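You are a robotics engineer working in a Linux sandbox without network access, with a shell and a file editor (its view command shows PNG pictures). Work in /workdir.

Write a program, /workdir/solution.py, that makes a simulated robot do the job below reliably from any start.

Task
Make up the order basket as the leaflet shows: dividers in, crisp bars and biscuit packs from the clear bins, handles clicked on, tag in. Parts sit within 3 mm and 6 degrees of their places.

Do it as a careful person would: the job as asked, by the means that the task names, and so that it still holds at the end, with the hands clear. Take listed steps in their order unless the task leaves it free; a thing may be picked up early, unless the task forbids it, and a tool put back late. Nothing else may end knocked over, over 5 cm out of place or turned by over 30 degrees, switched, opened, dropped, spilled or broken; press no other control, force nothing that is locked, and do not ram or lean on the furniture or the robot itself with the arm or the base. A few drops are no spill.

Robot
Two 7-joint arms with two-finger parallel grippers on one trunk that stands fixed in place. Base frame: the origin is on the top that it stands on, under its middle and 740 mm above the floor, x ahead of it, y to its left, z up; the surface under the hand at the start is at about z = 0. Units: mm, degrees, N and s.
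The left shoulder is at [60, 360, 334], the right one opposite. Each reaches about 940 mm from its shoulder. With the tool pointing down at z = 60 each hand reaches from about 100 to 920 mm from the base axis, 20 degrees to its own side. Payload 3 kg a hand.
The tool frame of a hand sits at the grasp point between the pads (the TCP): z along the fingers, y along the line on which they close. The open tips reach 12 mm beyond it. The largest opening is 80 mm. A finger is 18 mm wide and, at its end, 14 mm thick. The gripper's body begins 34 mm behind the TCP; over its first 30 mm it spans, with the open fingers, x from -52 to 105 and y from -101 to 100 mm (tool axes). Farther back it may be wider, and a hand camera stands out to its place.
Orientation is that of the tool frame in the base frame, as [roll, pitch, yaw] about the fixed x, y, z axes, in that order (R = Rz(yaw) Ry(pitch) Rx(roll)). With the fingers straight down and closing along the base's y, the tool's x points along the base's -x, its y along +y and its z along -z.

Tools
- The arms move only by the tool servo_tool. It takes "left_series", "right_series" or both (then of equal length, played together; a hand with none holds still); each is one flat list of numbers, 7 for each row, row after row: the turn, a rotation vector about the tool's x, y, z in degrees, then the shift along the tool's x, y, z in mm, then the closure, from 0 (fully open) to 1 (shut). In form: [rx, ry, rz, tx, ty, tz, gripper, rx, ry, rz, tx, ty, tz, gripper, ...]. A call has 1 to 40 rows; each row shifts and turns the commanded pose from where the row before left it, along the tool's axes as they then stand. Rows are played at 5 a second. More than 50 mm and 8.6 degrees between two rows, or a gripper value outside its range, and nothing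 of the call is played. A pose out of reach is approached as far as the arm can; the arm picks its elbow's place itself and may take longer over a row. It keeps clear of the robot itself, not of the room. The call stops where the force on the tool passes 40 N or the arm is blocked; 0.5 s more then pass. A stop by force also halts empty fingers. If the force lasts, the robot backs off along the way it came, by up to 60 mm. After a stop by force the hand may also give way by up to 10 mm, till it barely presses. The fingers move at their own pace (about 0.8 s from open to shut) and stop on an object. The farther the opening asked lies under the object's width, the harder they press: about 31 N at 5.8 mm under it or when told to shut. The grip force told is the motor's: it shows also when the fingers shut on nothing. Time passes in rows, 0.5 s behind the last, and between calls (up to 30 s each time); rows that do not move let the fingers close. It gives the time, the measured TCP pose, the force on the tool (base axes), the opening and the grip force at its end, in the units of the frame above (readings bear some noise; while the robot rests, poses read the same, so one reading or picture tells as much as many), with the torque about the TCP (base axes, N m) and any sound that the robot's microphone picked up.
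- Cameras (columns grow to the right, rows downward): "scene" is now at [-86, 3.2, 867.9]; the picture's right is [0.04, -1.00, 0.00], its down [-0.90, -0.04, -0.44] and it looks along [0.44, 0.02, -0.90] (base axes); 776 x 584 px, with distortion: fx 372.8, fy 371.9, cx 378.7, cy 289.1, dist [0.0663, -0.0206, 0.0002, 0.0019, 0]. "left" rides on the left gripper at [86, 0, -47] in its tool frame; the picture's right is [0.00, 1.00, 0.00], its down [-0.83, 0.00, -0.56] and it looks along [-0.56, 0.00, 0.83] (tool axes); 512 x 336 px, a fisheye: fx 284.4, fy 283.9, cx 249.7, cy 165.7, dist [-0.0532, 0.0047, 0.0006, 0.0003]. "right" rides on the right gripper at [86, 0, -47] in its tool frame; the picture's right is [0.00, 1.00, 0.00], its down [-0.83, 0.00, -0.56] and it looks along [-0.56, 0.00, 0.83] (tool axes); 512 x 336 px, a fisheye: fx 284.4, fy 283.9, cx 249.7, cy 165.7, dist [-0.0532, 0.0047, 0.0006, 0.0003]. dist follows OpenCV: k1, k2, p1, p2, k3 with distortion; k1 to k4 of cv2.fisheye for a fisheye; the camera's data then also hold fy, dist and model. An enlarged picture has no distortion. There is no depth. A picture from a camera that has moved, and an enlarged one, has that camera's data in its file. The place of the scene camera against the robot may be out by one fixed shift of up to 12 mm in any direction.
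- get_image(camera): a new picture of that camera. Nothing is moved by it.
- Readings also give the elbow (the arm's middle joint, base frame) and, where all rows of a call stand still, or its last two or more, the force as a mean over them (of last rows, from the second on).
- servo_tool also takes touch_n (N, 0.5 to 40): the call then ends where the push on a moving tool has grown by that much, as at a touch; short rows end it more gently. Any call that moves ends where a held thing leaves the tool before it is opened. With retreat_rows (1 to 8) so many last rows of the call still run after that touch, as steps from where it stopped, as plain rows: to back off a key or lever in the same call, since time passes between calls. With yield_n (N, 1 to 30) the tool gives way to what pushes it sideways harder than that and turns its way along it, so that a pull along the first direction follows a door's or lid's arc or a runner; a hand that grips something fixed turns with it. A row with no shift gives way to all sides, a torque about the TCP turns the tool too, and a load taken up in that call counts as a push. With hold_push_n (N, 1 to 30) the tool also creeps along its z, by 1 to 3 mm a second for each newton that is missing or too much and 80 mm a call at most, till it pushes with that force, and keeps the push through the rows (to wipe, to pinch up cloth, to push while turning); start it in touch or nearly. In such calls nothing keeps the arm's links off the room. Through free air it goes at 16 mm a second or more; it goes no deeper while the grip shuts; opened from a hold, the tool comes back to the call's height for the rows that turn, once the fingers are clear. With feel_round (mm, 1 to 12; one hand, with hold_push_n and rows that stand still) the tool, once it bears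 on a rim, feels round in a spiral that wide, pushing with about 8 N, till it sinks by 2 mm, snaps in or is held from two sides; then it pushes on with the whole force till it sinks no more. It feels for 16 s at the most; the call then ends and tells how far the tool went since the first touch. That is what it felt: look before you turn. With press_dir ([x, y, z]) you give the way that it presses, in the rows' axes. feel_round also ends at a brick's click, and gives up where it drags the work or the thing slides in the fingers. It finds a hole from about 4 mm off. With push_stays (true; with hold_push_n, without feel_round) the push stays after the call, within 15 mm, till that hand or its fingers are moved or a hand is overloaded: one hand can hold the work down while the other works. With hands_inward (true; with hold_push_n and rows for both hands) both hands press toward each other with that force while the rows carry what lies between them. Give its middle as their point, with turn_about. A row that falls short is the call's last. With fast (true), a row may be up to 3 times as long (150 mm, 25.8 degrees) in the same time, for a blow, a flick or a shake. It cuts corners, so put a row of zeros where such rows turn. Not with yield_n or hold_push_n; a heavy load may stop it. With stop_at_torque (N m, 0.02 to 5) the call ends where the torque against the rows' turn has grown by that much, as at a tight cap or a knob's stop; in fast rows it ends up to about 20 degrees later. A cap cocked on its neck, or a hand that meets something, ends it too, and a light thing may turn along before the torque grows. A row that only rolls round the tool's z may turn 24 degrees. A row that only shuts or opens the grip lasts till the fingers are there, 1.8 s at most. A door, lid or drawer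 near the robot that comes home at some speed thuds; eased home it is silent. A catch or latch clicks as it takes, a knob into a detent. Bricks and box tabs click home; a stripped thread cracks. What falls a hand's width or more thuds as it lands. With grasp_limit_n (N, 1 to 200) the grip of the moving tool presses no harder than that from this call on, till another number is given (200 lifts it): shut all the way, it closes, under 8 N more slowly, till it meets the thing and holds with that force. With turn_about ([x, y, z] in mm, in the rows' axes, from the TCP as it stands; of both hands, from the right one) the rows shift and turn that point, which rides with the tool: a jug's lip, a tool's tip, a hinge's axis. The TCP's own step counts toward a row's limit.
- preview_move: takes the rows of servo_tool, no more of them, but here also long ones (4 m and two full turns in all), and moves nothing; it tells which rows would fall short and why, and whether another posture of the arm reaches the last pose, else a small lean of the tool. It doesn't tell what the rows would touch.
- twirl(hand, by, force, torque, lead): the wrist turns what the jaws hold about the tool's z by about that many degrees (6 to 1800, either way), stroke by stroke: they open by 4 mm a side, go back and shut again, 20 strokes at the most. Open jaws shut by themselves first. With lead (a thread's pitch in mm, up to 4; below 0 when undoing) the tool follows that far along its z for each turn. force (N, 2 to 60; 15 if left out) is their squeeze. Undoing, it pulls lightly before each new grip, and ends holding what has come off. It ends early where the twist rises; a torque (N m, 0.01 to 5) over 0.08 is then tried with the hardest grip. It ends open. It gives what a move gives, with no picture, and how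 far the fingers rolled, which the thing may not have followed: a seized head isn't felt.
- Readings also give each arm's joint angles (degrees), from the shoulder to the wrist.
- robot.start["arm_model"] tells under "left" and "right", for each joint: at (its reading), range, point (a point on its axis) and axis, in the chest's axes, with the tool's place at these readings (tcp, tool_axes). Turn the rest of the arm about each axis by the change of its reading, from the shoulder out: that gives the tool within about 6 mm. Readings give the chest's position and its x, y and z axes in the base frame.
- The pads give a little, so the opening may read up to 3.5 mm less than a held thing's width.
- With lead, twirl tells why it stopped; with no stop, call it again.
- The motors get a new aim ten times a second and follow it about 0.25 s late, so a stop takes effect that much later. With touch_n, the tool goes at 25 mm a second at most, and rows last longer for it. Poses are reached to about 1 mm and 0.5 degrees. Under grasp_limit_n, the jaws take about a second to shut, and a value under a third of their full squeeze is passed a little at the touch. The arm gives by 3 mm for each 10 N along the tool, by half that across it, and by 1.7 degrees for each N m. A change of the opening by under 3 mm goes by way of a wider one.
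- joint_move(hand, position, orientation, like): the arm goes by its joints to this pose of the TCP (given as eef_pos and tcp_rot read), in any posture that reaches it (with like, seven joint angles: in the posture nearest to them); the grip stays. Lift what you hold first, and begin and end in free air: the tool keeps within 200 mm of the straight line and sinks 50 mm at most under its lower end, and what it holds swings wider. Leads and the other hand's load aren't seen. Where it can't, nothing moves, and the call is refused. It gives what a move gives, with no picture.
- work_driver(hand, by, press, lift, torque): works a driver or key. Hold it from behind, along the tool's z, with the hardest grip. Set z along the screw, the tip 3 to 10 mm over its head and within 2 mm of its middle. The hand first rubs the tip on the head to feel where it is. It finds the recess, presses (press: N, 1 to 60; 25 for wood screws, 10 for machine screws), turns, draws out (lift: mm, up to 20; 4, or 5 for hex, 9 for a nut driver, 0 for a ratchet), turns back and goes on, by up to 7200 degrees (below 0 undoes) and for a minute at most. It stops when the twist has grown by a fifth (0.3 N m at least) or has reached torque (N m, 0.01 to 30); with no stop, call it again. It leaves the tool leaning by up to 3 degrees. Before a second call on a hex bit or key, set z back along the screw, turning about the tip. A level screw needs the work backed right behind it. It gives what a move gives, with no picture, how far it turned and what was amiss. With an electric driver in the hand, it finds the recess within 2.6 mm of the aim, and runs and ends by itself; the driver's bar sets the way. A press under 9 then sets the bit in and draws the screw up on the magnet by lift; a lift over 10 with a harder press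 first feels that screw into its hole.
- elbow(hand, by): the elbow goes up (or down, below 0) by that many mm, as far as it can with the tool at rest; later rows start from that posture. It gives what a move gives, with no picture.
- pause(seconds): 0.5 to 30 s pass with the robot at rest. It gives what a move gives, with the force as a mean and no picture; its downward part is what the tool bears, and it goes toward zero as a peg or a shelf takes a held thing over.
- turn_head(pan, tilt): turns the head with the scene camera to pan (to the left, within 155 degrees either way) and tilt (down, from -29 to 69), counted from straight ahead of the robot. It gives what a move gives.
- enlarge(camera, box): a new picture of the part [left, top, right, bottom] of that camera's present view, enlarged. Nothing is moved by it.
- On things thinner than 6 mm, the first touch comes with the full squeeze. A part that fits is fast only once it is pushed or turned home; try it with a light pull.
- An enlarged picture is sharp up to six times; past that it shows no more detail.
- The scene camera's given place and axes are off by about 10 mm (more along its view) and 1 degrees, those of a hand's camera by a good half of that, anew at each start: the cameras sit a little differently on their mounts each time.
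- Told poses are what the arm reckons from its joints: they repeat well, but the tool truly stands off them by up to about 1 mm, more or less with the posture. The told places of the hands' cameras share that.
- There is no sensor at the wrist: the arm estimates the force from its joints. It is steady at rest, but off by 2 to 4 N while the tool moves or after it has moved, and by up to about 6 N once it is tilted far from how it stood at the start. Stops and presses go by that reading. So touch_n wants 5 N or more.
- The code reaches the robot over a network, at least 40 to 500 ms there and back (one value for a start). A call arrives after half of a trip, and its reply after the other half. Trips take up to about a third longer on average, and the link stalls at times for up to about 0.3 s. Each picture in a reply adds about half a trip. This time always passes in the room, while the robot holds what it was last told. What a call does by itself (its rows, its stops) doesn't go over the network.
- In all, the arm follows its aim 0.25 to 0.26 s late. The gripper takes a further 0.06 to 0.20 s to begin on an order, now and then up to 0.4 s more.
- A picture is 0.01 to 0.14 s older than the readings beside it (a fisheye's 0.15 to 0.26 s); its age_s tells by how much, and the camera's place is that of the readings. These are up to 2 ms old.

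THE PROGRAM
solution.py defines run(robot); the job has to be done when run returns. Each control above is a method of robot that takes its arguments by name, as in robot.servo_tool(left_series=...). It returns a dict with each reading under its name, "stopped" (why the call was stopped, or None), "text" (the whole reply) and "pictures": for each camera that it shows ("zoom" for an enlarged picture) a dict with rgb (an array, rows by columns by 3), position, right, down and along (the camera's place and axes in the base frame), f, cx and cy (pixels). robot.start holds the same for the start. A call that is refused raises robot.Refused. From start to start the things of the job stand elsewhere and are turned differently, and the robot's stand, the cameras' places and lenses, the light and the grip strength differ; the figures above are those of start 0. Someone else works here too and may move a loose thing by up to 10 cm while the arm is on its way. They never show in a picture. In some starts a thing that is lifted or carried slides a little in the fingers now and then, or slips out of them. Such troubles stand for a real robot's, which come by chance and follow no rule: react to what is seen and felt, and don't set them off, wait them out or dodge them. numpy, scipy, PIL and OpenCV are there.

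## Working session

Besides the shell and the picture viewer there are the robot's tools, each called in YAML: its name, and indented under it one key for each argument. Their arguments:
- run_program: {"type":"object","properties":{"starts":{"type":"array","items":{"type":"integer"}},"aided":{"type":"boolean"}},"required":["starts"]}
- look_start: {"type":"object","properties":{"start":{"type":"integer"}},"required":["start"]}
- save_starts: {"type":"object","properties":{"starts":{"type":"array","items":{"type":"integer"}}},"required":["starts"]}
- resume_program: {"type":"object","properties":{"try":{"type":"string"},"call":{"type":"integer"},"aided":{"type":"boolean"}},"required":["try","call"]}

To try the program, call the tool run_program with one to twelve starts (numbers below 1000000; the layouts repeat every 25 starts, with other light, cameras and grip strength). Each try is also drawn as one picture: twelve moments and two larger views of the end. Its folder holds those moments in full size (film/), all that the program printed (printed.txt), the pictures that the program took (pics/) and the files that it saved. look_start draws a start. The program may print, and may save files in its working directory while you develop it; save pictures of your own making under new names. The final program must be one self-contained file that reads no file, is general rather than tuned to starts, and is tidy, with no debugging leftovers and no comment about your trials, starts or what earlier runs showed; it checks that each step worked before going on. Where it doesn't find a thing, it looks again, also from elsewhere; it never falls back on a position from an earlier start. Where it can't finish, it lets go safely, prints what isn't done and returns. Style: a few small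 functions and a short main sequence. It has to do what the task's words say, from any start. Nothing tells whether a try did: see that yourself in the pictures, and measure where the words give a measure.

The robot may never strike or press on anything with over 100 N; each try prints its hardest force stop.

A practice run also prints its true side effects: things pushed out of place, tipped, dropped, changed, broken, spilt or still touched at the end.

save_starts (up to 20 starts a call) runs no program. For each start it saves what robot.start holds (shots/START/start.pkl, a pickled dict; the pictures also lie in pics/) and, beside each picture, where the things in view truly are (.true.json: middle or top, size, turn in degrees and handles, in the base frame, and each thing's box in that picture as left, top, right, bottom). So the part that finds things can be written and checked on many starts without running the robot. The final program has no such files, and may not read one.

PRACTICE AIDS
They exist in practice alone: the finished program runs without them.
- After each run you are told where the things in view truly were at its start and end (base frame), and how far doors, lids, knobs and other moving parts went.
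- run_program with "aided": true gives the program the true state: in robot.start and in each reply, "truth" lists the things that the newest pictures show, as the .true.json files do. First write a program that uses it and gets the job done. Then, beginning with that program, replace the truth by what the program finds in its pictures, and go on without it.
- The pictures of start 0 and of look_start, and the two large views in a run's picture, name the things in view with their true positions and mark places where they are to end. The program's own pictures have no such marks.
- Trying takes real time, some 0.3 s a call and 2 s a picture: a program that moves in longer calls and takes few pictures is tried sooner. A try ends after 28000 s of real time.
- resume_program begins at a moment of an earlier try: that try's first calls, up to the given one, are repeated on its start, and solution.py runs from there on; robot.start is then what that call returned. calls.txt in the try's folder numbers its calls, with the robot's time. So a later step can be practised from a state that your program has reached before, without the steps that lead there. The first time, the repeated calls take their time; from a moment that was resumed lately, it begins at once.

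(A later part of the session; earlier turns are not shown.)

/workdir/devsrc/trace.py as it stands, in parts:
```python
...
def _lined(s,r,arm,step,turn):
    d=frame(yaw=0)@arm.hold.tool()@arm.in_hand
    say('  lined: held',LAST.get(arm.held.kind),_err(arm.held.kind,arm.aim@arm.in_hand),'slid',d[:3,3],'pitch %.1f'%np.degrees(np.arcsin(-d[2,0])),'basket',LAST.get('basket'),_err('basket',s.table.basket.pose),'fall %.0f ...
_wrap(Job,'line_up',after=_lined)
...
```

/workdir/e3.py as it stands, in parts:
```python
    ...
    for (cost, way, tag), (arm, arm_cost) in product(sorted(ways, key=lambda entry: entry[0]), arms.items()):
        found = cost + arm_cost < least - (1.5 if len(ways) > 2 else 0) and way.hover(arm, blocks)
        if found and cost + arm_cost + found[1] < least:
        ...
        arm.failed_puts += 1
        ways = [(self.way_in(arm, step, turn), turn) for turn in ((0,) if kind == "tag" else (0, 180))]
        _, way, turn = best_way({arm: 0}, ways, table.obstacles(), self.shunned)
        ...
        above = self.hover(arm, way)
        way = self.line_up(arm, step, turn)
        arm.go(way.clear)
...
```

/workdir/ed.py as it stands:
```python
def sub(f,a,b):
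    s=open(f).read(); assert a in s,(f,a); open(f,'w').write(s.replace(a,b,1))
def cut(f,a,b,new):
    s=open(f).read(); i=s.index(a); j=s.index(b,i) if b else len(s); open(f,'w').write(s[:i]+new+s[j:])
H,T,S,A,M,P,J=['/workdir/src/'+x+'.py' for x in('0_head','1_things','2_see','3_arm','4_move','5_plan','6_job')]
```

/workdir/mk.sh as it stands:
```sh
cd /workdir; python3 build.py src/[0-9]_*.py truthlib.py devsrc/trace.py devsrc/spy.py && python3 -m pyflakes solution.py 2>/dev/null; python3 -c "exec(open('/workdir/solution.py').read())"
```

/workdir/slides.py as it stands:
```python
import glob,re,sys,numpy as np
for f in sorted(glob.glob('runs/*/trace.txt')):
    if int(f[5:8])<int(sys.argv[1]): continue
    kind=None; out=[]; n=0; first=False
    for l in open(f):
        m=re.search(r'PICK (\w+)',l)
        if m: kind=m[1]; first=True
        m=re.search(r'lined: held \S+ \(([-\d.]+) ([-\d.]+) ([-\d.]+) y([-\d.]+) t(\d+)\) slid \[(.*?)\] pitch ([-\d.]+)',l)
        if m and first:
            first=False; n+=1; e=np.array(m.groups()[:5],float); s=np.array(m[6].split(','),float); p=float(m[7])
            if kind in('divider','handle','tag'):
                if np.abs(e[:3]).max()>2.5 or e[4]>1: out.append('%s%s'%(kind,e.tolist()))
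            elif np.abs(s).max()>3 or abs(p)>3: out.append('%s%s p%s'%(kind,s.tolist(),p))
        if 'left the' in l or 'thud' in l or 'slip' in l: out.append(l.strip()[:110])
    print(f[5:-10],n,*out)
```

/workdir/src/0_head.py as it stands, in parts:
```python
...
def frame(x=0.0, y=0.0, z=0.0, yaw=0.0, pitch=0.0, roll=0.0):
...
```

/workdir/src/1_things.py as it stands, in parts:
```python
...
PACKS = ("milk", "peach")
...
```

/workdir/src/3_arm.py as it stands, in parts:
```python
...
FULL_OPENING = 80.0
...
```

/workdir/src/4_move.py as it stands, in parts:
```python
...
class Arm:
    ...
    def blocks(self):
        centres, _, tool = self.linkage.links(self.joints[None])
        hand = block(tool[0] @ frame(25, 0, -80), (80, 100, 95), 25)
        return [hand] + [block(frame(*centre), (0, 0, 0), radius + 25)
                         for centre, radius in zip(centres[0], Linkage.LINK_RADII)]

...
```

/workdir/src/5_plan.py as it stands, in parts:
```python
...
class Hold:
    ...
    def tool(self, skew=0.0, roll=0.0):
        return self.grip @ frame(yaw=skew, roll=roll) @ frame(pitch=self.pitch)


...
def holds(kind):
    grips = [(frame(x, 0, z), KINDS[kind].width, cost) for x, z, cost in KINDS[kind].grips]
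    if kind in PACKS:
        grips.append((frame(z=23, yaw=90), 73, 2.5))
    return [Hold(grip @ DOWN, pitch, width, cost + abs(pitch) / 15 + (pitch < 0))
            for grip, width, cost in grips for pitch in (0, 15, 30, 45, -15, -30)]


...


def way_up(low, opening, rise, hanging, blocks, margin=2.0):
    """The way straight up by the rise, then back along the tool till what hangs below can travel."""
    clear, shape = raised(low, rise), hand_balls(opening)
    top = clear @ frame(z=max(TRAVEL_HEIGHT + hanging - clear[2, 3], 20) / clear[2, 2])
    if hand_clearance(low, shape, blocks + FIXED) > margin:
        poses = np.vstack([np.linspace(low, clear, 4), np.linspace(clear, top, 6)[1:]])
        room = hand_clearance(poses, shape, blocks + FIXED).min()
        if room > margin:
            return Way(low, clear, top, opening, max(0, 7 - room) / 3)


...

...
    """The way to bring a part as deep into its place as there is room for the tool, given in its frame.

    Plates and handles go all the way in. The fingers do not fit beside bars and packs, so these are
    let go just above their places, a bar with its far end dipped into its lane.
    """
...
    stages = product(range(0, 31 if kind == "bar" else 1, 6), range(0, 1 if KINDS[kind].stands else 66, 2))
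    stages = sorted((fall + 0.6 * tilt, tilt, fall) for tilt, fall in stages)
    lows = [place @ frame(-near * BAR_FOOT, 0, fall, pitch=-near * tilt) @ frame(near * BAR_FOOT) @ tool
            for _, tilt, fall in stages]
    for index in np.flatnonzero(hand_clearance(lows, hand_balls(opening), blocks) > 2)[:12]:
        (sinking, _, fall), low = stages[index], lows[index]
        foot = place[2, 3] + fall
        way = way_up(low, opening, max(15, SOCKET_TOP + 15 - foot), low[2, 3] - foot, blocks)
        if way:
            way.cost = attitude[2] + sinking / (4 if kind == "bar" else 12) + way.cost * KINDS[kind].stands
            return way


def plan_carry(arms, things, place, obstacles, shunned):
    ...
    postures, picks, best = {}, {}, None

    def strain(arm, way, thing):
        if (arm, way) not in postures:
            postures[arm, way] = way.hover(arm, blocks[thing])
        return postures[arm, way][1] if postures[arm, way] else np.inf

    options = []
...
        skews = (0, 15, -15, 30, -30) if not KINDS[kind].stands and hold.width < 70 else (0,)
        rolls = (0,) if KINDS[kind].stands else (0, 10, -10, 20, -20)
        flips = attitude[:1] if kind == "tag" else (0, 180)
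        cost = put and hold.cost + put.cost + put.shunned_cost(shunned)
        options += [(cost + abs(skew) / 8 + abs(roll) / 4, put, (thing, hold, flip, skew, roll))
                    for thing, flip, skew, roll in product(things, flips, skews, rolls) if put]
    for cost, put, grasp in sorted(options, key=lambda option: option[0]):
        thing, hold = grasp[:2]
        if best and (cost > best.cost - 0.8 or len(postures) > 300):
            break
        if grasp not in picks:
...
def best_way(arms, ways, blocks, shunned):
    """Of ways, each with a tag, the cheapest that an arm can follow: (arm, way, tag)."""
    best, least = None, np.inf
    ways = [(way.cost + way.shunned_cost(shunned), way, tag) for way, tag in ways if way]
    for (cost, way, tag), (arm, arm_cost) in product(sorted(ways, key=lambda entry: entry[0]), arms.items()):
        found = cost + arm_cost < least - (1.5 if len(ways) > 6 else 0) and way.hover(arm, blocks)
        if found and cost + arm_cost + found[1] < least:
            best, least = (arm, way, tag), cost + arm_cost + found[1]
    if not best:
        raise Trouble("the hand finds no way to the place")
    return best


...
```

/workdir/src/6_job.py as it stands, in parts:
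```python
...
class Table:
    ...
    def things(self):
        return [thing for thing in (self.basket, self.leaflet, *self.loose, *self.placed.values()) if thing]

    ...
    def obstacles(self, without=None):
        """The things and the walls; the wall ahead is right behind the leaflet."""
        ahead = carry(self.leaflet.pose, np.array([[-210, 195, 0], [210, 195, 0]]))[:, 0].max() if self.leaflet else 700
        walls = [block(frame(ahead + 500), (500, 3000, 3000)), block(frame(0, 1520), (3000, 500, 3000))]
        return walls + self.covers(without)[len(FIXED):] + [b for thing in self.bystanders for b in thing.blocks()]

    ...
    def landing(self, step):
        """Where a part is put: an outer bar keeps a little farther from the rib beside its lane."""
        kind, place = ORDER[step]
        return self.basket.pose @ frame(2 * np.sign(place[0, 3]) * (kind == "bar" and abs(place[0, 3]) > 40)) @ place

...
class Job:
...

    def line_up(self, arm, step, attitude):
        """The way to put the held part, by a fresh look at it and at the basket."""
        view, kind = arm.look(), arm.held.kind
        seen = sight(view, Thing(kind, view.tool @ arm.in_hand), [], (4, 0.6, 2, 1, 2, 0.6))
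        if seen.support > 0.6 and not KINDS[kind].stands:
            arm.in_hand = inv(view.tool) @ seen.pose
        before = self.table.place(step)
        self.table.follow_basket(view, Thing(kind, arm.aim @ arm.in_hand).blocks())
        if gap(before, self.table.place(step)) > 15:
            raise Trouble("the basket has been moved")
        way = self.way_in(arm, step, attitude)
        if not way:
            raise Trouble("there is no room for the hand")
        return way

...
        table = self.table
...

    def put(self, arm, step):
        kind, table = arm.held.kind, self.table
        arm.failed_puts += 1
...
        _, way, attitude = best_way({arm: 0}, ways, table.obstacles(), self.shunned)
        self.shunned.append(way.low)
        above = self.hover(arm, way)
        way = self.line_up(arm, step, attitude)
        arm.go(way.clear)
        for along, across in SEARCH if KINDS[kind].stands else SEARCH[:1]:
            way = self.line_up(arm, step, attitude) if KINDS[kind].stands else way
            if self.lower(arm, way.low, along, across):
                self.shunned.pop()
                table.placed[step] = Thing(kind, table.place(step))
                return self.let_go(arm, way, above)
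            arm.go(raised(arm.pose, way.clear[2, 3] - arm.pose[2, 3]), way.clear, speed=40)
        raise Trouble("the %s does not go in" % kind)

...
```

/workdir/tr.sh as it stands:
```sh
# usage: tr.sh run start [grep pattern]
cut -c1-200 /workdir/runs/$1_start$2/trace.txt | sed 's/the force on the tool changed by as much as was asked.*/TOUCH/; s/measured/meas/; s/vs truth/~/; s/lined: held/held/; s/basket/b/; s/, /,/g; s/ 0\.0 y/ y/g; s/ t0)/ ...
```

```bash
cd /workdir && cat > e5.py <<'EOF'
from ed import *
sub(P,'''def way_up(''','''def attitudes(kind):
    """How a part may be held over its place: either way round, a pack also leaning; (turn, pose, cost)."""
    return [(turn, frame(z=15, roll=lean) @ frame(z=-15, yaw=turn), abs(lean) / 5)
            for turn, lean in product((0, 180), (0, 15, -15) if kind in PACKS else (0,))]


def way_up(''')
sub(P,'''def way_to_put(kind, tool, width, place, blocks):''','''def way_to_put(kind, tool, width, place, attitude, blocks):''')
sub(P,'''    opening, near = min(FULL_OPENING, width + 8), np.copysign(1, tool[0, 3])
''','''    opening, near, place = min(FULL_OPENING, width + 8), np.copysign(1, tool[0, 3]), place @ attitude[1]
''')
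sub(P,'''way.cost = sinking / (4''','''way.cost = attitude[2] + sinking / (4''')
sub(P,'''    for hold, turn in product(holds(kind), (0, 180)):
        put = way_to_put(kind, hold.tool(), hold.width, place @ frame(yaw=turn), blocks[things[0]])''','''    for hold, attitude in product(holds(kind), attitudes(kind)):
        put = way_to_put(kind, hold.tool(), hold.width, place, attitude, blocks[things[0]])''')
sub(P,'''flips = (turn,) if kind''','''flips = attitude[:1] if kind''')
s=open(J).read()
s=s.replace('line_up(self, arm, step, turn)','line_up(self, arm, step, attitude)').replace('way_in(arm, step, turn)','way_in(arm, step, attitude)').replace('line_up(arm, step, turn)','line_up(arm, step, attitude)')
open(J,'w').write(s)
cut(J,'''    def way_in(''','''    def put(self''','''    def way_in(self, arm, step, attitude):
        table = self.table
        return way_to_put(arm.held.kind, inv(arm.in_hand), arm.hold.width, table.landing(step), attitude, table.obstacles())

''')
sub(J,'''        ways = [(self.way_in(arm, step, attitude), turn) for turn in ((0,) if kind == "tag" else (0, 180))]
        _, way, turn =''','''        ways = [(self.way_in(arm, step, one), one) for one in attitudes(kind)[:1 if kind == "tag" else None]]
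        _, way, attitude =''')
sub(P,'''(1.5 if len(ways) > 2 else 0)''','''(1.5 if len(ways) > 6 else 0)''')
sub('devsrc/trace.py',"'%d/%d'%(turn,","'%d/%d'%(turn[0]+turn[2],")
EOF
python3 e5.py; sh mk.sh; export OMP_NUM_THREADS=1 OPENBLAS_NUM_THREADS=1; for s in 15 13; do python3 plan_test.py $s | tr -s ' ' | grep -E "milk|peach" & done; wait
```

```text
milk [ 326. -662.] r cost 6.4 pick 0.0 hold [ 0. 30.] 15 47 (180, 0, 0) 1.6s
milk [ 538. -751.] r cost 8.3 pick 0.0 hold [ 0. 30.] 15 47 (0, 0, 0) 1.7s
peach [ 338. -854.] r cost 8.2 pick 0.0 hold [ 0. 30.] 30 47 (0, 0, 0) 2.2s
milk [ -2. -626.] r cost 10.0 pick 0.0 hold [ 0. 30.] 30 47 (0, 0, 0) 3.3s
milk [ 292. -807.] r cost 20.9 pick 4.8 hold [ 0. 37.] 45 47 (0, 0, -10) 3.6s
peach [ 309. -1010.] r cost 4.2 pick 0.0 hold [ 0. 30.] 0 47 (0, 0, 0) 1.1s
peach [ 305. -902.] r cost 4.7 pick 0.0 hold [ 0. 30.] 0 47 (180, 0, 0) 1.1s
```

```bash
cd /workdir && python3 - <<'EOF'
from ed import *
sub(P,'(0, 15, -15) if kind in PACKS else (0,))]','(0, 15, -15, 25, -25) if kind in PACKS else (0,))]')
sub(P,'(1.5 if len(ways) > 6 else 0)','(1.5 if len(ways) > 10 else 0)')
EOF
sh mk.sh; grep -c "" solution.py; python3 plan_test.py 15 | tr -s ' ' | grep -E "milk"
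```

```text
1530
milk [ -2. -626.] r cost 10.0 pick 0.0 hold [ 0. 30.] 30 47 (0, 0, 0) 4.8s
milk [ 292. -807.] r cost 14.9 pick 1.5 hold [ 0. 34.] 15 47 (0, 0, 0) 4.9s
```

run_program:
  starts: [115,138,116,131,108,110]
  aided: true

```text
start 115: the program ran to its end; ended at 1591 s after 687 calls; force stops 0; side effects: ob bar bin tipped; picture: runs/023_start115/film.png
truly, at the start (base frame, mm): small order basket middle [270.0, -545.0, 39.0], turned -90.0 degrees; basket divider middle [420.0, -418.0, 46.0], turned -82.0 degrees; basket divider middle [457.0, -686.0, 46.0], turned -82.0 degrees; pick-up tag middle [438.0, -552.0, 34.0], turned -82.0 degrees; crisp bar middle [292.0, -92.0, 18.0], turned -94.0 degrees; crisp bar middle [286.0, -149.0, 18.0], turned -97.0 degrees; crisp bar middle [372.0, -39.0, 14.0], turned -94.0 degrees; crisp bar middle [274.0, -262.0, 18.0], turned -98.0 degrees; milk biscuit pack middle [292.0, -807.0, 19.0], turned 87.0 degrees; milk biscuit pack middle [-2.0, -626.0, 15.0], turned -85.0 degrees; peach biscuit pack middle [309.0, -1010.0, 15.0], turned 59.0 degrees; peach biscuit pack middle [305.0, -902.0, 19.0], turned -88.0 degrees; clip-on handle middle [454.0, -186.0, 53.0], turned -10.0 degrees; clip-on handle middle [504.0, -889.0, 53.0], turned 29.0 degrees; left handle holder middle [454.0, -186.0, 10.0], turned -100.0 degrees; low biscuit pack bin middle [260.0, -860.0, 18.0], turned -90.0 degrees
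truly, at the end (base frame, mm): small order basket middle [266.0, -545.0, 39.0], turned -90.0 degrees; basket divider middle [265.0, -624.0, 42.0], turned -180.0 degrees; basket divider middle [267.0, -466.0, 42.0], turned 0.0 degrees; pick-up tag middle [439.0, -552.0, 34.0], turned -82.0 degrees; crisp bar middle [523.0, -486.0, 43.0], turned -147.0 degrees; crisp bar middle [507.0, -565.0, 25.0], turned 180.0 degrees; crisp bar middle [371.0, -378.0, 15.0], turned -116.0 degrees; crisp bar middle [538.0, -642.0, 60.0], turned -90.0 degrees; milk biscuit pack middle [292.0, -807.0, 19.0], turned 87.0 degrees; milk biscuit pack middle [-2.0, -626.0, 15.0], turned -85.0 degrees; peach biscuit pack middle [309.0, -1010.0, 15.0], turned 59.0 degrees; peach biscuit pack middle [305.0, -902.0, 19.0], turned -88.0 degrees; clip-on handle middle [461.0, -187.0, 53.0], turned -6.0 degrees; clip-on handle middle [504.0, -889.0, 53.0], turned 29.0 degrees; number one tile middle [199.0, 727.0, 43.0], turned -90.0 degrees; decimal point tile middle [199.0, 661.0, 43.0], turned -90.0 degrees
Step 3: the fingers missed the bar
Step 3: the bar is not where it was
Step 3: the fingers missed the bar
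Step 3: the bar is not in its place
Step 3: the bar is not in its place
Step 3: the bar is not in its place
Step 4: no bar was found within reach
Step 4: no bar was found within reach
Step 4: no bar was found within reach
Step 4: no bar was found within reach
Step 4: no bar was found within reach
Step 4: no bar was found within reach
Step 4: no bar was found within reach
Step 4: no bar was found within reach
Step 4: no bar was found within reach
Step 4: no bar was found within reach
Not done: bar, bar, bar, bar, milk, milk, peach, peach, handle, handle, tag

start 138: the program ran to its end; ended at 920 s after 508 calls; force stops 0; side effects: none; picture: runs/023_start138/film.png
truly, at the start (base frame, mm): small order basket middle [269.0, -394.0, 39.0], turned -107.0 degrees; basket divider middle [471.0, -264.0, 46.0], turned -87.0 degrees; basket divider middle [486.0, -534.0, 46.0], turned -87.0 degrees; pick-up tag middle [479.0, -399.0, 34.0], turned -87.0 degrees; crisp bar middle [320.0, 47.0, 18.0], turned -87.0 degrees; crisp bar middle [321.0, -10.0, 18.0], turned -90.0 degrees; crisp bar middle [115.0, -52.0, 14.0], turned -30.0 degrees; crisp bar middle [323.0, -124.0, 18.0], turned -91.0 degrees; milk biscuit pack middle [326.0, -662.0, 19.0], turned -128.0 degrees; milk biscuit pack middle [538.0, -751.0, 15.0], turned 136.0 degrees; peach biscuit pack middle [338.0, -854.0, 15.0], turned 60.0 degrees; clip-on handle middle [521.0, -25.0, 53.0], turned 7.0 degrees; clip-on handle middle [451.0, -727.0, 53.0], turned 1.0 degrees; leaflet middle [646.0, -461.0, 133.0], turned -92.0 degrees; left handle holder middle [521.0, -25.0, 10.0], turned -83.0 degrees; divider holder middle [479.0, -399.0, 10.0], turned -87.0 degrees
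truly, at the end (base frame, mm): small order basket middle [270.0, -396.0, 39.0], turned -107.0 degrees; basket divider middle [293.0, -320.0, 42.0], turned 163.0 degrees; basket divider middle [247.0, -471.0, 42.0], turned -17.0 degrees; pick-up tag middle [348.0, -419.0, 92.0], turned -107.0 degrees; crisp bar middle [275.0, -378.0, 18.0], turned -107.0 degrees; crisp bar middle [253.0, -448.0, 18.0], turned 73.0 degrees; crisp bar middle [286.0, -342.0, 18.0], turned -106.0 degrees; crisp bar middle [265.0, -412.0, 18.0], turned -106.0 degrees; milk biscuit pack middle [340.0, -284.0, 19.0], turned -17.0 degrees; milk biscuit pack middle [273.0, -263.0, 19.0], turned 164.0 degrees; peach biscuit pack middle [266.0, -527.0, 19.0], turned -17.0 degrees; peach biscuit pack middle [201.0, -505.0, 19.0], turned -18.0 degrees; clip-on handle middle [287.0, -342.0, 111.0], turned -107.0 degrees; clip-on handle middle [254.0, -449.0, 111.0], turned -107.0 degrees; decimal point tile middle [249.0, 811.0, 43.0], turned -90.0 degrees; number one tile middle [249.0, 877.0, 43.0], turned -90.0 degrees
Step 3: the move was refused: it found no way there; nothing moved
Step 12: the arm was stopped: stopped in row 2 (right hand): the held thing left the tool; the commanded pose is now the measured one
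Step 12: something is in the way of the fingers
The basket is made up.

start 116: the program ran to its end; ended at 1328 s after 597 calls; force stops 0; side effects: none; picture: runs/023_start116/film.png
truly, at the start (base frame, mm): small order basket middle [279.0, -339.0, 39.0], turned -92.0 degrees; basket divider middle [471.0, -213.0, 46.0], turned -100.0 degrees; basket divider middle [424.0, -478.0, 46.0], turned -100.0 degrees; pick-up tag middle [448.0, -345.0, 34.0], turned -100.0 degrees; crisp bar middle [350.0, 152.0, 14.0], turned 80.0 degrees; crisp bar middle [265.0, 29.0, 18.0], turned -91.0 degrees; crisp bar middle [265.0, -28.0, 18.0], turned -88.0 degrees; crisp bar middle [37.0, -164.0, 14.0], turned 13.0 degrees; milk biscuit pack middle [64.0, -692.0, 15.0], turned 132.0 degrees; milk biscuit pack middle [288.0, -661.0, 19.0], turned -57.0 degrees; peach biscuit pack middle [5.0, -510.0, 15.0], turned -101.0 degrees; peach biscuit pack middle [256.0, -768.0, 19.0], turned -80.0 degrees; clip-on handle middle [494.0, -8.0, 53.0], turned -30.0 degrees; clip-on handle middle [467.0, -712.0, 53.0], turned -27.0 degrees; left handle holder middle [494.0, -8.0, 10.0], turned -120.0 degrees; low biscuit pack bin middle [267.0, -705.0, 18.0], turned -90.0 degrees
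truly, at the end (base frame, mm): small order basket middle [269.0, -336.0, 39.0], turned -90.0 degrees; basket divider middle [270.0, -415.0, 42.0], turned 0.0 degrees; basket divider middle [269.0, -258.0, 42.0], turned -180.0 degrees; pick-up tag middle [349.0, -337.0, 92.0], turned -89.0 degrees; crisp bar middle [268.0, -280.0, 18.0], turned -90.0 degrees; crisp bar middle [270.0, -317.0, 18.0], turned -88.0 degrees; crisp bar middle [271.0, -392.0, 18.0], turned -90.0 degrees; crisp bar middle [268.0, -354.0, 18.0], turned 90.0 degrees; milk biscuit pack middle [303.0, -211.0, 19.0], turned 0.0 degrees; milk biscuit pack middle [235.0, -211.0, 19.0], turned -1.0 degrees; peach biscuit pack middle [237.0, -462.0, 19.0], turned 0.0 degrees; peach biscuit pack middle [304.0, -462.0, 19.0], turned 1.0 degrees; clip-on handle middle [269.0, -392.0, 111.0], turned 90.0 degrees; clip-on handle middle [268.0, -280.0, 111.0], turned -90.0 degrees; decimal point tile middle [199.0, 861.0, 43.0], turned -90.0 degrees; number one tile middle [199.0, 927.0, 43.0], turned -90.0 degrees
Step 3: the fingers missed the bar
Step 3: the bar does not go in
Step 6: the move was refused: it found no way there; nothing moved
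Step 6: the move was refused: it found no way there; nothing moved
Step 6: the bar is not where it was
Step 6: the arm was stopped: out of reach
Step 9: the fingers missed the peach
Step 9: the fingers missed the peach
Step 9: the fingers missed the peach
Step 9: the fingers missed the peach
Step 9: there is no room for the hand
The basket is made up.

start 131: the program ran to its end; ended at 1079 s after 512 calls; force stops 0; side effects: none; picture: runs/023_start131/film.png
truly, at the start (base frame, mm): small order basket middle [172.0, 61.0, 39.0], turned -93.0 degrees; basket divider middle [430.0, 231.0, 46.0], turned -91.0 degrees; basket divider middle [424.0, -39.0, 46.0], turned -91.0 degrees; pick-up tag middle [427.0, 96.0, 34.0], turned -91.0 degrees; crisp bar middle [241.0, 532.0, 18.0], turned -88.0 degrees; crisp bar middle [289.0, 385.0, 18.0], turned 176.0 degrees; crisp bar middle [324.0, 624.0, 14.0], turned 54.0 degrees; crisp bar middle [528.0, 416.0, 14.0], turned -135.0 degrees; milk biscuit pack middle [333.0, 44.0, 15.0], turned 175.0 degrees; milk biscuit pack middle [319.0, -179.0, 19.0], turned -4.0 degrees; peach biscuit pack middle [114.0, -207.0, 15.0], turned 118.0 degrees; peach biscuit pack middle [246.0, -356.0, 15.0], turned 66.0 degrees; clip-on handle middle [412.0, 440.0, 53.0], turned -13.0 degrees; clip-on handle middle [437.0, -245.0, 53.0], turned 15.0 degrees; grooved post middle [210.0, 665.0, 100.0], turned 90.0 degrees; left handle holder middle [412.0, 440.0, 10.0], turned -103.0 degrees
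truly, at the end (base frame, mm): small order basket middle [181.0, 64.0, 39.0], turned -92.0 degrees; basket divider middle [177.0, -15.0, 42.0], turned -3.0 degrees; basket divider middle [183.0, 142.0, 42.0], turned -2.0 degrees; pick-up tag middle [262.0, 61.0, 92.0], turned -92.0 degrees; crisp bar middle [181.0, 83.0, 18.0], turned -92.0 degrees; crisp bar middle [183.0, 120.0, 18.0], turned -92.0 degrees; crisp bar middle [180.0, 44.0, 18.0], turned 88.0 degrees; crisp bar middle [179.0, 8.0, 18.0], turned 88.0 degrees; milk biscuit pack middle [220.0, 191.0, 19.0], turned -3.0 degrees; milk biscuit pack middle [151.0, 192.0, 19.0], turned -3.0 degrees; peach biscuit pack middle [210.0, -62.0, 19.0], turned -3.0 degrees; peach biscuit pack middle [143.0, -60.0, 19.0], turned -2.0 degrees; clip-on handle middle [179.0, 8.0, 111.0], turned -93.0 degrees; clip-on handle middle [183.0, 120.0, 111.0], turned -92.0 degrees
Step 9: the move was refused: it found no way there; nothing moved
Step 9: the arm was stopped: out of reach
The basket is made up.

start 108: the program ran to its end; ended at 968 s after 492 calls; force stops 0; side effects: none; picture: runs/023_start108/film.png
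truly, at the start (base frame, mm): small order basket middle [330.0, -193.0, 39.0], turned -88.0 degrees; basket divider middle [479.0, -57.0, 46.0], turned -81.0 degrees; basket divider middle [519.0, -324.0, 46.0], turned -81.0 degrees; pick-up tag middle [499.0, -190.0, 34.0], turned -81.0 degrees; crisp bar middle [386.0, 308.0, 14.0], turned 100.0 degrees; crisp bar middle [315.0, 179.0, 18.0], turned -91.0 degrees; crisp bar middle [130.0, -83.0, 14.0], turned 24.0 degrees; crisp bar middle [315.0, 65.0, 18.0], turned -92.0 degrees; milk biscuit pack middle [263.0, -478.0, 19.0], turned -100.0 degrees; milk biscuit pack middle [84.0, -201.0, 15.0], turned 109.0 degrees; peach biscuit pack middle [245.0, -560.0, 19.0], turned -104.0 degrees; peach biscuit pack middle [352.0, -533.0, 19.0], turned -17.0 degrees; clip-on handle middle [538.0, 155.0, 53.0], turned -5.0 degrees; clip-on handle middle [505.0, -532.0, 53.0], turned -1.0 degrees; leaflet middle [674.0, -195.0, 133.0], turned -90.0 degrees; left handle holder middle [538.0, 155.0, 10.0], turned -95.0 degrees
truly, at the end (base frame, mm): small order basket middle [324.0, -194.0, 39.0], turned -88.0 degrees; basket divider middle [322.0, -116.0, 42.0], turned 2.0 degrees; basket divider middle [327.0, -274.0, 42.0], turned -178.0 degrees; pick-up tag middle [406.0, -191.0, 92.0], turned -88.0 degrees; crisp bar middle [324.0, -250.0, 18.0], turned 91.0 degrees; crisp bar middle [322.0, -138.0, 18.0], turned -89.0 degrees; crisp bar middle [324.0, -177.0, 18.0], turned 92.0 degrees; crisp bar middle [325.0, -213.0, 18.0], turned -88.0 degrees; milk biscuit pack middle [287.0, -69.0, 19.0], turned 2.0 degrees; milk biscuit pack middle [354.0, -68.0, 19.0], turned 1.0 degrees; peach biscuit pack middle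 [362.0, -318.0, 19.0], turned 2.0 degrees; peach biscuit pack middle [294.0, -322.0, 19.0], turned 2.0 degrees; clip-on handle middle [322.0, -138.0, 111.0], turned 92.0 degrees; clip-on handle middle [326.0, -250.0, 111.0], turned 92.0 degrees
Step 9: something is in the way of the fingers
Step 10: something is in the way of the fingers
Step 10: something is in the way of the fingers
Step 10: something is in the way of the fingers
The basket is made up.

start 110: the program ran to its end; ended at 763 s after 347 calls; force stops 0; side effects: none; picture: runs/023_start110/film.png
truly, at the start (base frame, mm): small order basket middle [310.0, 112.0, 39.0], turned -85.0 degrees; basket divider middle [516.0, 249.0, 46.0], turned -93.0 degrees; basket divider middle [501.0, -20.0, 46.0], turned -93.0 degrees; pick-up tag middle [509.0, 115.0, 34.0], turned -93.0 degrees; crisp bar middle [376.0, 620.0, 14.0], turned -102.0 degrees; crisp bar middle [331.0, 500.0, 18.0], turned -95.0 degrees; crisp bar middle [330.0, 384.0, 18.0], turned 107.0 degrees; crisp bar middle [601.0, 459.0, 14.0], turned 30.0 degrees; milk biscuit pack middle [326.0, -239.0, 19.0], turned -77.0 degrees; milk biscuit pack middle [574.0, -187.0, 15.0], turned -158.0 degrees; peach biscuit pack middle [221.0, -331.0, 15.0], turned -96.0 degrees; peach biscuit pack middle [104.0, -176.0, 15.0], turned -19.0 degrees; clip-on handle middle [461.0, 459.0, 53.0], turned 0.0 degrees; clip-on handle middle [456.0, -256.0, 53.0], turned 1.0 degrees; leaflet middle [659.0, 101.0, 133.0], turned -90.0 degrees; divider holder middle [509.0, 115.0, 10.0], turned -93.0 degrees
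truly, at the end (base frame, mm): small order basket middle [306.0, 112.0, 39.0], turned -85.0 degrees; basket divider middle [300.0, 190.0, 42.0], turned -175.0 degrees; basket divider middle [314.0, 33.0, 42.0], turned -174.0 degrees; pick-up tag middle [509.0, 115.0, 34.0], turned -93.0 degrees; crisp bar middle [376.0, 621.0, 14.0], turned -102.0 degrees; crisp bar middle [311.0, 56.0, 18.0], turned -85.0 degrees; crisp bar middle [302.0, 171.0, 18.0], turned 97.0 degrees; crisp bar middle [304.0, 131.0, 18.0], turned 95.0 degrees; milk biscuit pack middle [326.0, -239.0, 19.0], turned -77.0 degrees; milk biscuit pack middle [574.0, -187.0, 15.0], turned -158.0 degrees; peach biscuit pack middle [221.0, -331.0, 15.0], turned -96.0 degrees; peach biscuit pack middle [104.0, -176.0, 15.0], turned -19.0 degrees; clip-on handle middle [461.0, 459.0, 53.0], turned 0.0 degrees; clip-on handle middle [456.0, -256.0, 53.0], turned 1.0 degrees; grooved post middle [260.0, 735.0, 100.0], turned -90.0 degrees; grooved post middle [260.0, 665.0, 100.0], turned 90.0 degrees
Step 6: something is in the way of the fingers
Step 6: something is in the way of the fingers
Step 6: something is in the way of the fingers
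Step 6: something is in the way of the fingers
Step 6: something is in the way of the fingers
Step 6: something is in the way of the fingers
Step 6: something is in the way of the fingers
Step 6: something is in the way of the fingers
Step 6: something is in the way of the fingers
Step 6: something is in the way of the fingers
Not done: bar, milk, milk, peach, peach, handle, handle, tag
```

```bash
cd /workdir; sh tr.sh 023 115 | sed -n '/PICK bar/,/Step 4/p' | cut -c1-170 | head -30; echo; sed -n '/Step 6/,$p' runs/023_start110/trace.txt | cut -c1-150 | head -12;  grep -B8 -m1 "Step 6" runs/023_start110/trace.txt | cut -c1-150
```

```text
[103 t=224] PICK bar [371.5,-37.7] right cost 12.1 [45.0,27.0] 30 30 (0,0,0)
[108 t=239]   seen (0.2 -0.3 2.0 y0.6)
Step 3: the fingers missed the bar
[120 t=259] PICK bar [284.7,-150.0] right cost 13.0 [-45.0,30.0] 30 30 (180,0,0)
Step 3: the bar is not where it was
[125 t=276] PICK bar [393.9,-29.7] right cost 14.7 [45.0,30.0] 30 30 (180,0,0)
[129 t=289]   seen (0.3 0.3 2.0 y0.4)
Step 3: the fingers missed the bar
[135 t=305] PICK bar [394.3,-29.8] right cost 17.2 [45.0,27.0] 30 30 (180,-15,0)
[139 t=320]   seen (-0.4 -0.2 2.0 y-0.0)
[147 t=338]   picked 37.0
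   [149 joint_move t=343] {'heard': 'thud'}
[150 t=343]   held 0.14/0.24/0.00 (-169.4 17.3 128.7 y56.9 t47) slid [1.0,9.5,-0.6] pitch -0.0 b 0.96/0.80/0.78 (0.0 -0.8 y-0.1) fall 37 tilt 24 cam 0/-1
[156 t=356]   meas bar False 1.00/0.13/0.00 [0.0,-0.0,0.0] yaw -0.0 ~ (-104.9 -110.7 3.0 y26.0 t90) b 0.98/0.80/0.78 (-0.2 -0.1 y-0.0)
[159 t=361]   meas bar False 1.00/0.13/0.00 [0.0,-0.0,0.0] yaw -0.0 ~ (-104.8 -111.2 3.0 y26.0 t90) b 0.83/0.83/0.74 (0.4 0.2 y-0.0)
[163 t=369]   meas bar False 1.00/0.13/0.00 [0.0,-0.0,0.0] yaw -0.0 ~ (-104.2 -111.7 3.0 y25.9 t90) b 0.73/0.85/0.77 (0.8 0.5 y-0.1)
[167 t=376]   meas bar False 1.00/0.13/0.00 [0.0,-0.0,0.0] yaw -0.0 ~ (-104.8 -111.5 3.0 y26.0 t90) b 0.85/0.84/0.80 (0.8 0.3 y0.0)
[171 t=382]   meas bar False 1.00/0.13/0.00 [0.0,0.0,0.0] yaw -0.0 ~ (-104.5 -111.4 3.0 y26.0 t90) b 0.54/0.76/0.59 (0.6 0.5 y-0.0)
Step 3: the bar is not in its place
[173 t=397]   meas bar False 1.00/0.13/0.00 [0.0,0.0,0.0] yaw -0.0 ~ (-104.7 -111.2 3.0 y25.9 t90) b 0.54/0.74/0.59 (0.4 0.1 y-0.1)
[176 t=402]   meas bar False 1.00/0.13/0.00 [0.0,0.0,0.0] yaw -0.0 ~ (-104.6 -111.3 3.0 y25.9 t90) b 0.83/0.84/0.74 (0.3 0.1 y-0.1)
[180 t=409]   meas bar False 1.00/0.13/0.00 [0.0,0.0,0.0] yaw -0.0 ~ (-104.2 -111.6 3.0 y25.9 t90) b 0.73/0.86/0.77 (0.6 0.4 y-0.1)
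[184 t=416]   meas bar False 1.00/0.13/0.00 [0.0,0.0,0.0] yaw -0.0 ~ (-105.2 -111.5 3.0 y26.1 t90) b 0.86/0.83/0.78 (1.0 0.1 y0.1)
[188 t=423]   meas bar False 1.00/0.13/0.00 [0.0,0.0,0.0] yaw -0.0 ~ (-104.8 -110.6 3.0 y26.0 t90) b 0.55/0.75/0.59 (-0.1 0.3 y0.0)
Step 3: the bar is not in its place
[190 t=436]   meas bar False 1.00/0.13/0.00 [0.0,0.0,0.0] yaw -0.0 ~ (-104.5 -111.2 3.0 y26.0 t90) b 0.55/0.76/0.59 (0.3 0.4 y-0.0)
[193 t=440]   meas bar False 1.00/0.13/0.00 [0.0,0.0,0.0] yaw -0.0 ~ (-104.5 -111.2 3.0 y25.9 t90) b 0.84/0.84/0.74 (0.2 0.2 y-0.1)
[197 t=447]   meas bar False 1.00/0.13/0.00 [0.0,0.0,0.0] yaw -0.0 ~ (-104.3 -111.7 3.0 y25.9 t90) b 0.73/0.85/0.76 (0.8 0.5 y-0.1)
[201 t=454]   meas bar False 1.00/0.13/0.00 [0.0,0.0,0.0] yaw -0.0 ~ (-104.5 -111.7 3.0 y25.9 t90) b 0.85/0.84/0.79 (0.7 0.2 y-0.1)
[205 t=461]   meas bar False 1.00/0.13/0.00 [0.0,0.0,0.0] yaw -0.0 ~ (-104.4 -111.5 3.0 y26.0 t90) b 0.54/0.74/0.59 (0.8 0.6 y-0.0)

Step 6: something is in the way of the fingers
[212 t=458] PICK bar [375.8, 619.2] left cost 5.1 [-20.0, 32.0] 0 30 (180, 0, 0)
[215 t=469]   seen (1.1 0.5 2.0 y-0.3 t0)
   [218 servo_tool t=474] {'stopped': 'stopped in row 7 (left hand): TOUCH'}
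   [221 servo_tool t=478] {'stopped': 'stopped in row 7 (left hand): TOUCH'}
   [224 servo_tool t=483] {'stopped': 'stopped in row 7 (left hand): TOUCH'}
Step 6: something is in the way of the fingers
[226 t=486] PICK bar [377.2, 620.2] left cost 6.1 [45.0, 27.0] 0 30 (0, 0, 0)
[230 t=502]   seen (3.3 -0.1 2.0 y-0.6 t0)
   [233 servo_tool t=507] {'stopped': 'stopped in row 5 (left hand): TOUCH'}
   [236 servo_tool t=511] {'stopped': 'stopped in row 5 (left hand): TOUCH'}
   [239 servo_tool t=515] {'stopped': 'stopped in row 5 (left hand): TOUCH'}
   [191 servo_tool t=418] {'stopped': 'stopped in row 11 (right hand): TOUCH'}
[194 t=423]   drawn r [-19.0, -40.0] yaw -171 lean 0 dz 0.1
[195 t=423]   measured bar True 1.00/0.83/0.80 [-0.1, 0.7, -0.2] yaw 0.5 vs truth (0.1 -0.3 -0.2 y0.9 t0) basket 0.55/0.92/0.89 (0.7 -0.1 0.0 y0.4 t0)
[195 t=423] PICK bar [377.2, 621.2] left cost 3.9 [-45.0, 27.0] 0 30 (180, 0, 0)
[201 t=442]   seen (-0.0 -0.8 2.0 y-0.4 t0)
   [204 servo_tool t=447] {'stopped': 'stopped in row 5 (left hand): TOUCH'}
   [207 servo_tool t=451] {'stopped': 'stopped in row 5 (left hand): TOUCH'}
   [210 servo_tool t=455] {'stopped': 'stopped in row 5 (left hand): TOUCH'}
Step 6: something is in the way of the fingers
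```

```bash
cd /workdir && for s in 138 116 131 108; do echo "== $s"; grep -E "PICK|Step|REFUSED|reach|PUT BACK|  picked" runs/023_start$s/trace.txt | grep -B2 -E "Step" | sed 's/, /,/g; s/REFUSED joint_move {.hand.: ..,//; s/it found no way.*//' | grep -v '^--' | cut -c1-215; done; python3 slides.py 23
```

```text
== 138
[101 t=208]   picked 29.5
   'position': [497.4,-136.5,817.5],'orientation': [157.5,-51.8,0.3],'like': [21.6,13.7,43.8,52.7,-38.5,68.9,-132.7]} from [-23.6,-12.6,-10.7,61.0,-21.7,103.9,-17.6] 
Step 3: the move was refused: 
[388 t=761]   picked 9.3
[400 t=778] PICK handle [452.0,-727.5] right cost 4.0 [16.0,87.0] 45 10 (0,0,0)
Step 12: the arm was stopped: stopped in row 2 (right hand): the held thing left the tool; the commanded pose is now the measured one
[415 t=799] PICK handle [450.9,-727.9] right cost 4.9 [16.0,87.0] 45 10 (180,0,0)
Step 12: something is in the way of the fingers
== 116
[75 t=174]   picked 3.6
[88 t=199] PICK bar [350.1,152.7] right cost 12.1 [45.0,27.0] 30 30 (180,0,0)
Step 3: the fingers missed the bar
[104 t=236] PICK bar [350.3,152.4] right cost 13.2 [45.0,27.0] 30 30 (0,0,0)
[115 t=263]   picked 29.7
Step 3: the bar does not go in
[253 t=580]   picked 31.1
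   'position': [300.2,-37.3,159.4],'orientation': [-152.6,-11.7,-41.0],'like': [31.2,-5.8,14.1,158.0,-94.7,7.4,-3.3]} from [39.4,1.8,19.4,164.8,-136.8,-24.7,67.0] 
Step 6: the move was refused: 
   [255 servo_tool t=583] {'right hand out of reach,approached as far as the arm can': 'row 4 (row 4: joint 5,6 at its end (1 is at the shoulder); short by 11.0 mm and 0.0 degrees)'}
   'position': [317.0,12.0,225.7],'orientation': [-140.1,-7.1,-41.4],'like': [76.0,-10.6,-28.7,151.9,-109.1,9.2,10.7]} from [110.5,-13.9,-40.4,160.0,-163.5,-32.9,106.3] 
Step 6: the move was refused: 
[257 t=584] PUT BACK
[264 t=600] PICK bar [39.2,-167.8] right cost 24.0 [0.0,32.0] 30 30 (0,15,-20)
Step 6: the bar is not where it was
[282 t=666]   picked 31.4
   [355 servo_tool t=846] {'left hand out of reach,approached as far as the arm can': "row 2 (row 2: the arm would meet the robot's body; short by 18.0 mm and 0.0 degrees)"}
Step 6: the arm was stopped: out of reach
[411 t=962]   picked 47.3
[427 t=989] PICK peach [255.6,-767.7] right cost 8.2 [0.0,30.0] 30 47 (180,0,0)
Step 9: the fingers missed the peach
[443 t=1023] PICK peach [256.2,-768.1] right cost 9.5 [0.0,30.0] 30 47 (0,0,0)
Step 9: the fingers missed the peach
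[453 t=1048] PICK peach [258.6,-770.4] right cost 10.9 [0.0,30.0] 0 47 (180,0,0)
Step 9: the fingers missed the peach
[462 t=1073] PICK peach [257.2,-769.5] right cost 12.8 [0.0,30.0] 0 47 (0,0,0)
Step 9: the fingers missed the peach
[472 t=1100] PICK peach [259.2,-767.8] right cost 13.8 [0.0,23.0] 30 73 (0,0,0)
[482 t=1124]   picked 73.1
Step 9: there is no room for the hand
== 131
[335 t=725] PICK peach [117.5,-204.4] left cost 8.6 [0.0,30.0] 0 47 (180,-30,0)
   'position': [117.5,-204.4,230.0],'orientation': [180.0,0.0,58.2],'like': [70.3,10.6,14.3,121.4,-3.4,48.4,-35.3]} from [34.9,5.4,18.6,112.6,-6.0,63.1,-21.3] 
Step 9: the move was refused: 
[345 t=756] PICK peach [117.5,-204.4] left cost 9.5 [0.0,34.0] 0 47 (180,0,0)
   [350 servo_tool t=775] {'left hand out of reach,approached as far as the arm can': "row 2 (row 2: the arm would meet the robot's body; short by 26.0 mm and 0.0 degrees)"}
Step 9: the arm was stopped: out of reach
== 108
[264 t=565]   picked 47.2
[279 t=591] PICK peach [351.8,-534.2] right cost 6.7 [0.0,30.0] 15 47 (180,0,0)
Step 9: something is in the way of the fingers
[304 t=640]   picked 47.2
[313 t=653] PICK peach [351.7,-534.0] right cost 9.1 [0.0,30.0] 15 47 (0,0,0)
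Step 10: something is in the way of the fingers
[328 t=681] PICK peach [352.1,-534.4] right cost 10.6 [0.0,30.0] 30 47 (180,0,0)
Step 10: something is in the way of the fingers
[344 t=712] PICK peach [352.8,-534.1] right cost 11.9 [0.0,30.0] 30 47 (0,0,0)
Step 10: something is in the way of the fingers
023_start108 13 milk[-3.3, 0.7, -2.3] p1.2 peach[0.1, 1.1, 4.6] p0.7 handle[4.4, 0.3, 7.0, 0.4, 6.0] tag[-2.7, -0.5, 4.0, 0.1, 1.0]
023_start110 5
023_start115 3 [149 joint_move t=343] {'heard': 'thud'} bar[1.0, 9.5, -0.6] p-0.0
023_start116 13 bar[3.1, 0.6, -1.2] p-1.1 peach[0.2, -0.0, 4.8] p0.2 handle[2.9, -0.3, 0.0, 0.4, 0.0]
023_start131 13 bar[1.2, -4.6, 1.1] p0.4
023_start138 13 bar[0.8, -0.0, -4.8] p4.5 milk[-0.8, -0.2, -6.3] p0.9 [414 servo_tool t=797] {'stopped': 'stopped in row 2 (right hand): the held thing left the tool'} Step 12: the arm was stopped: stopped in row 2 (right hand): the held thing left the tool; the commanded pose 
```

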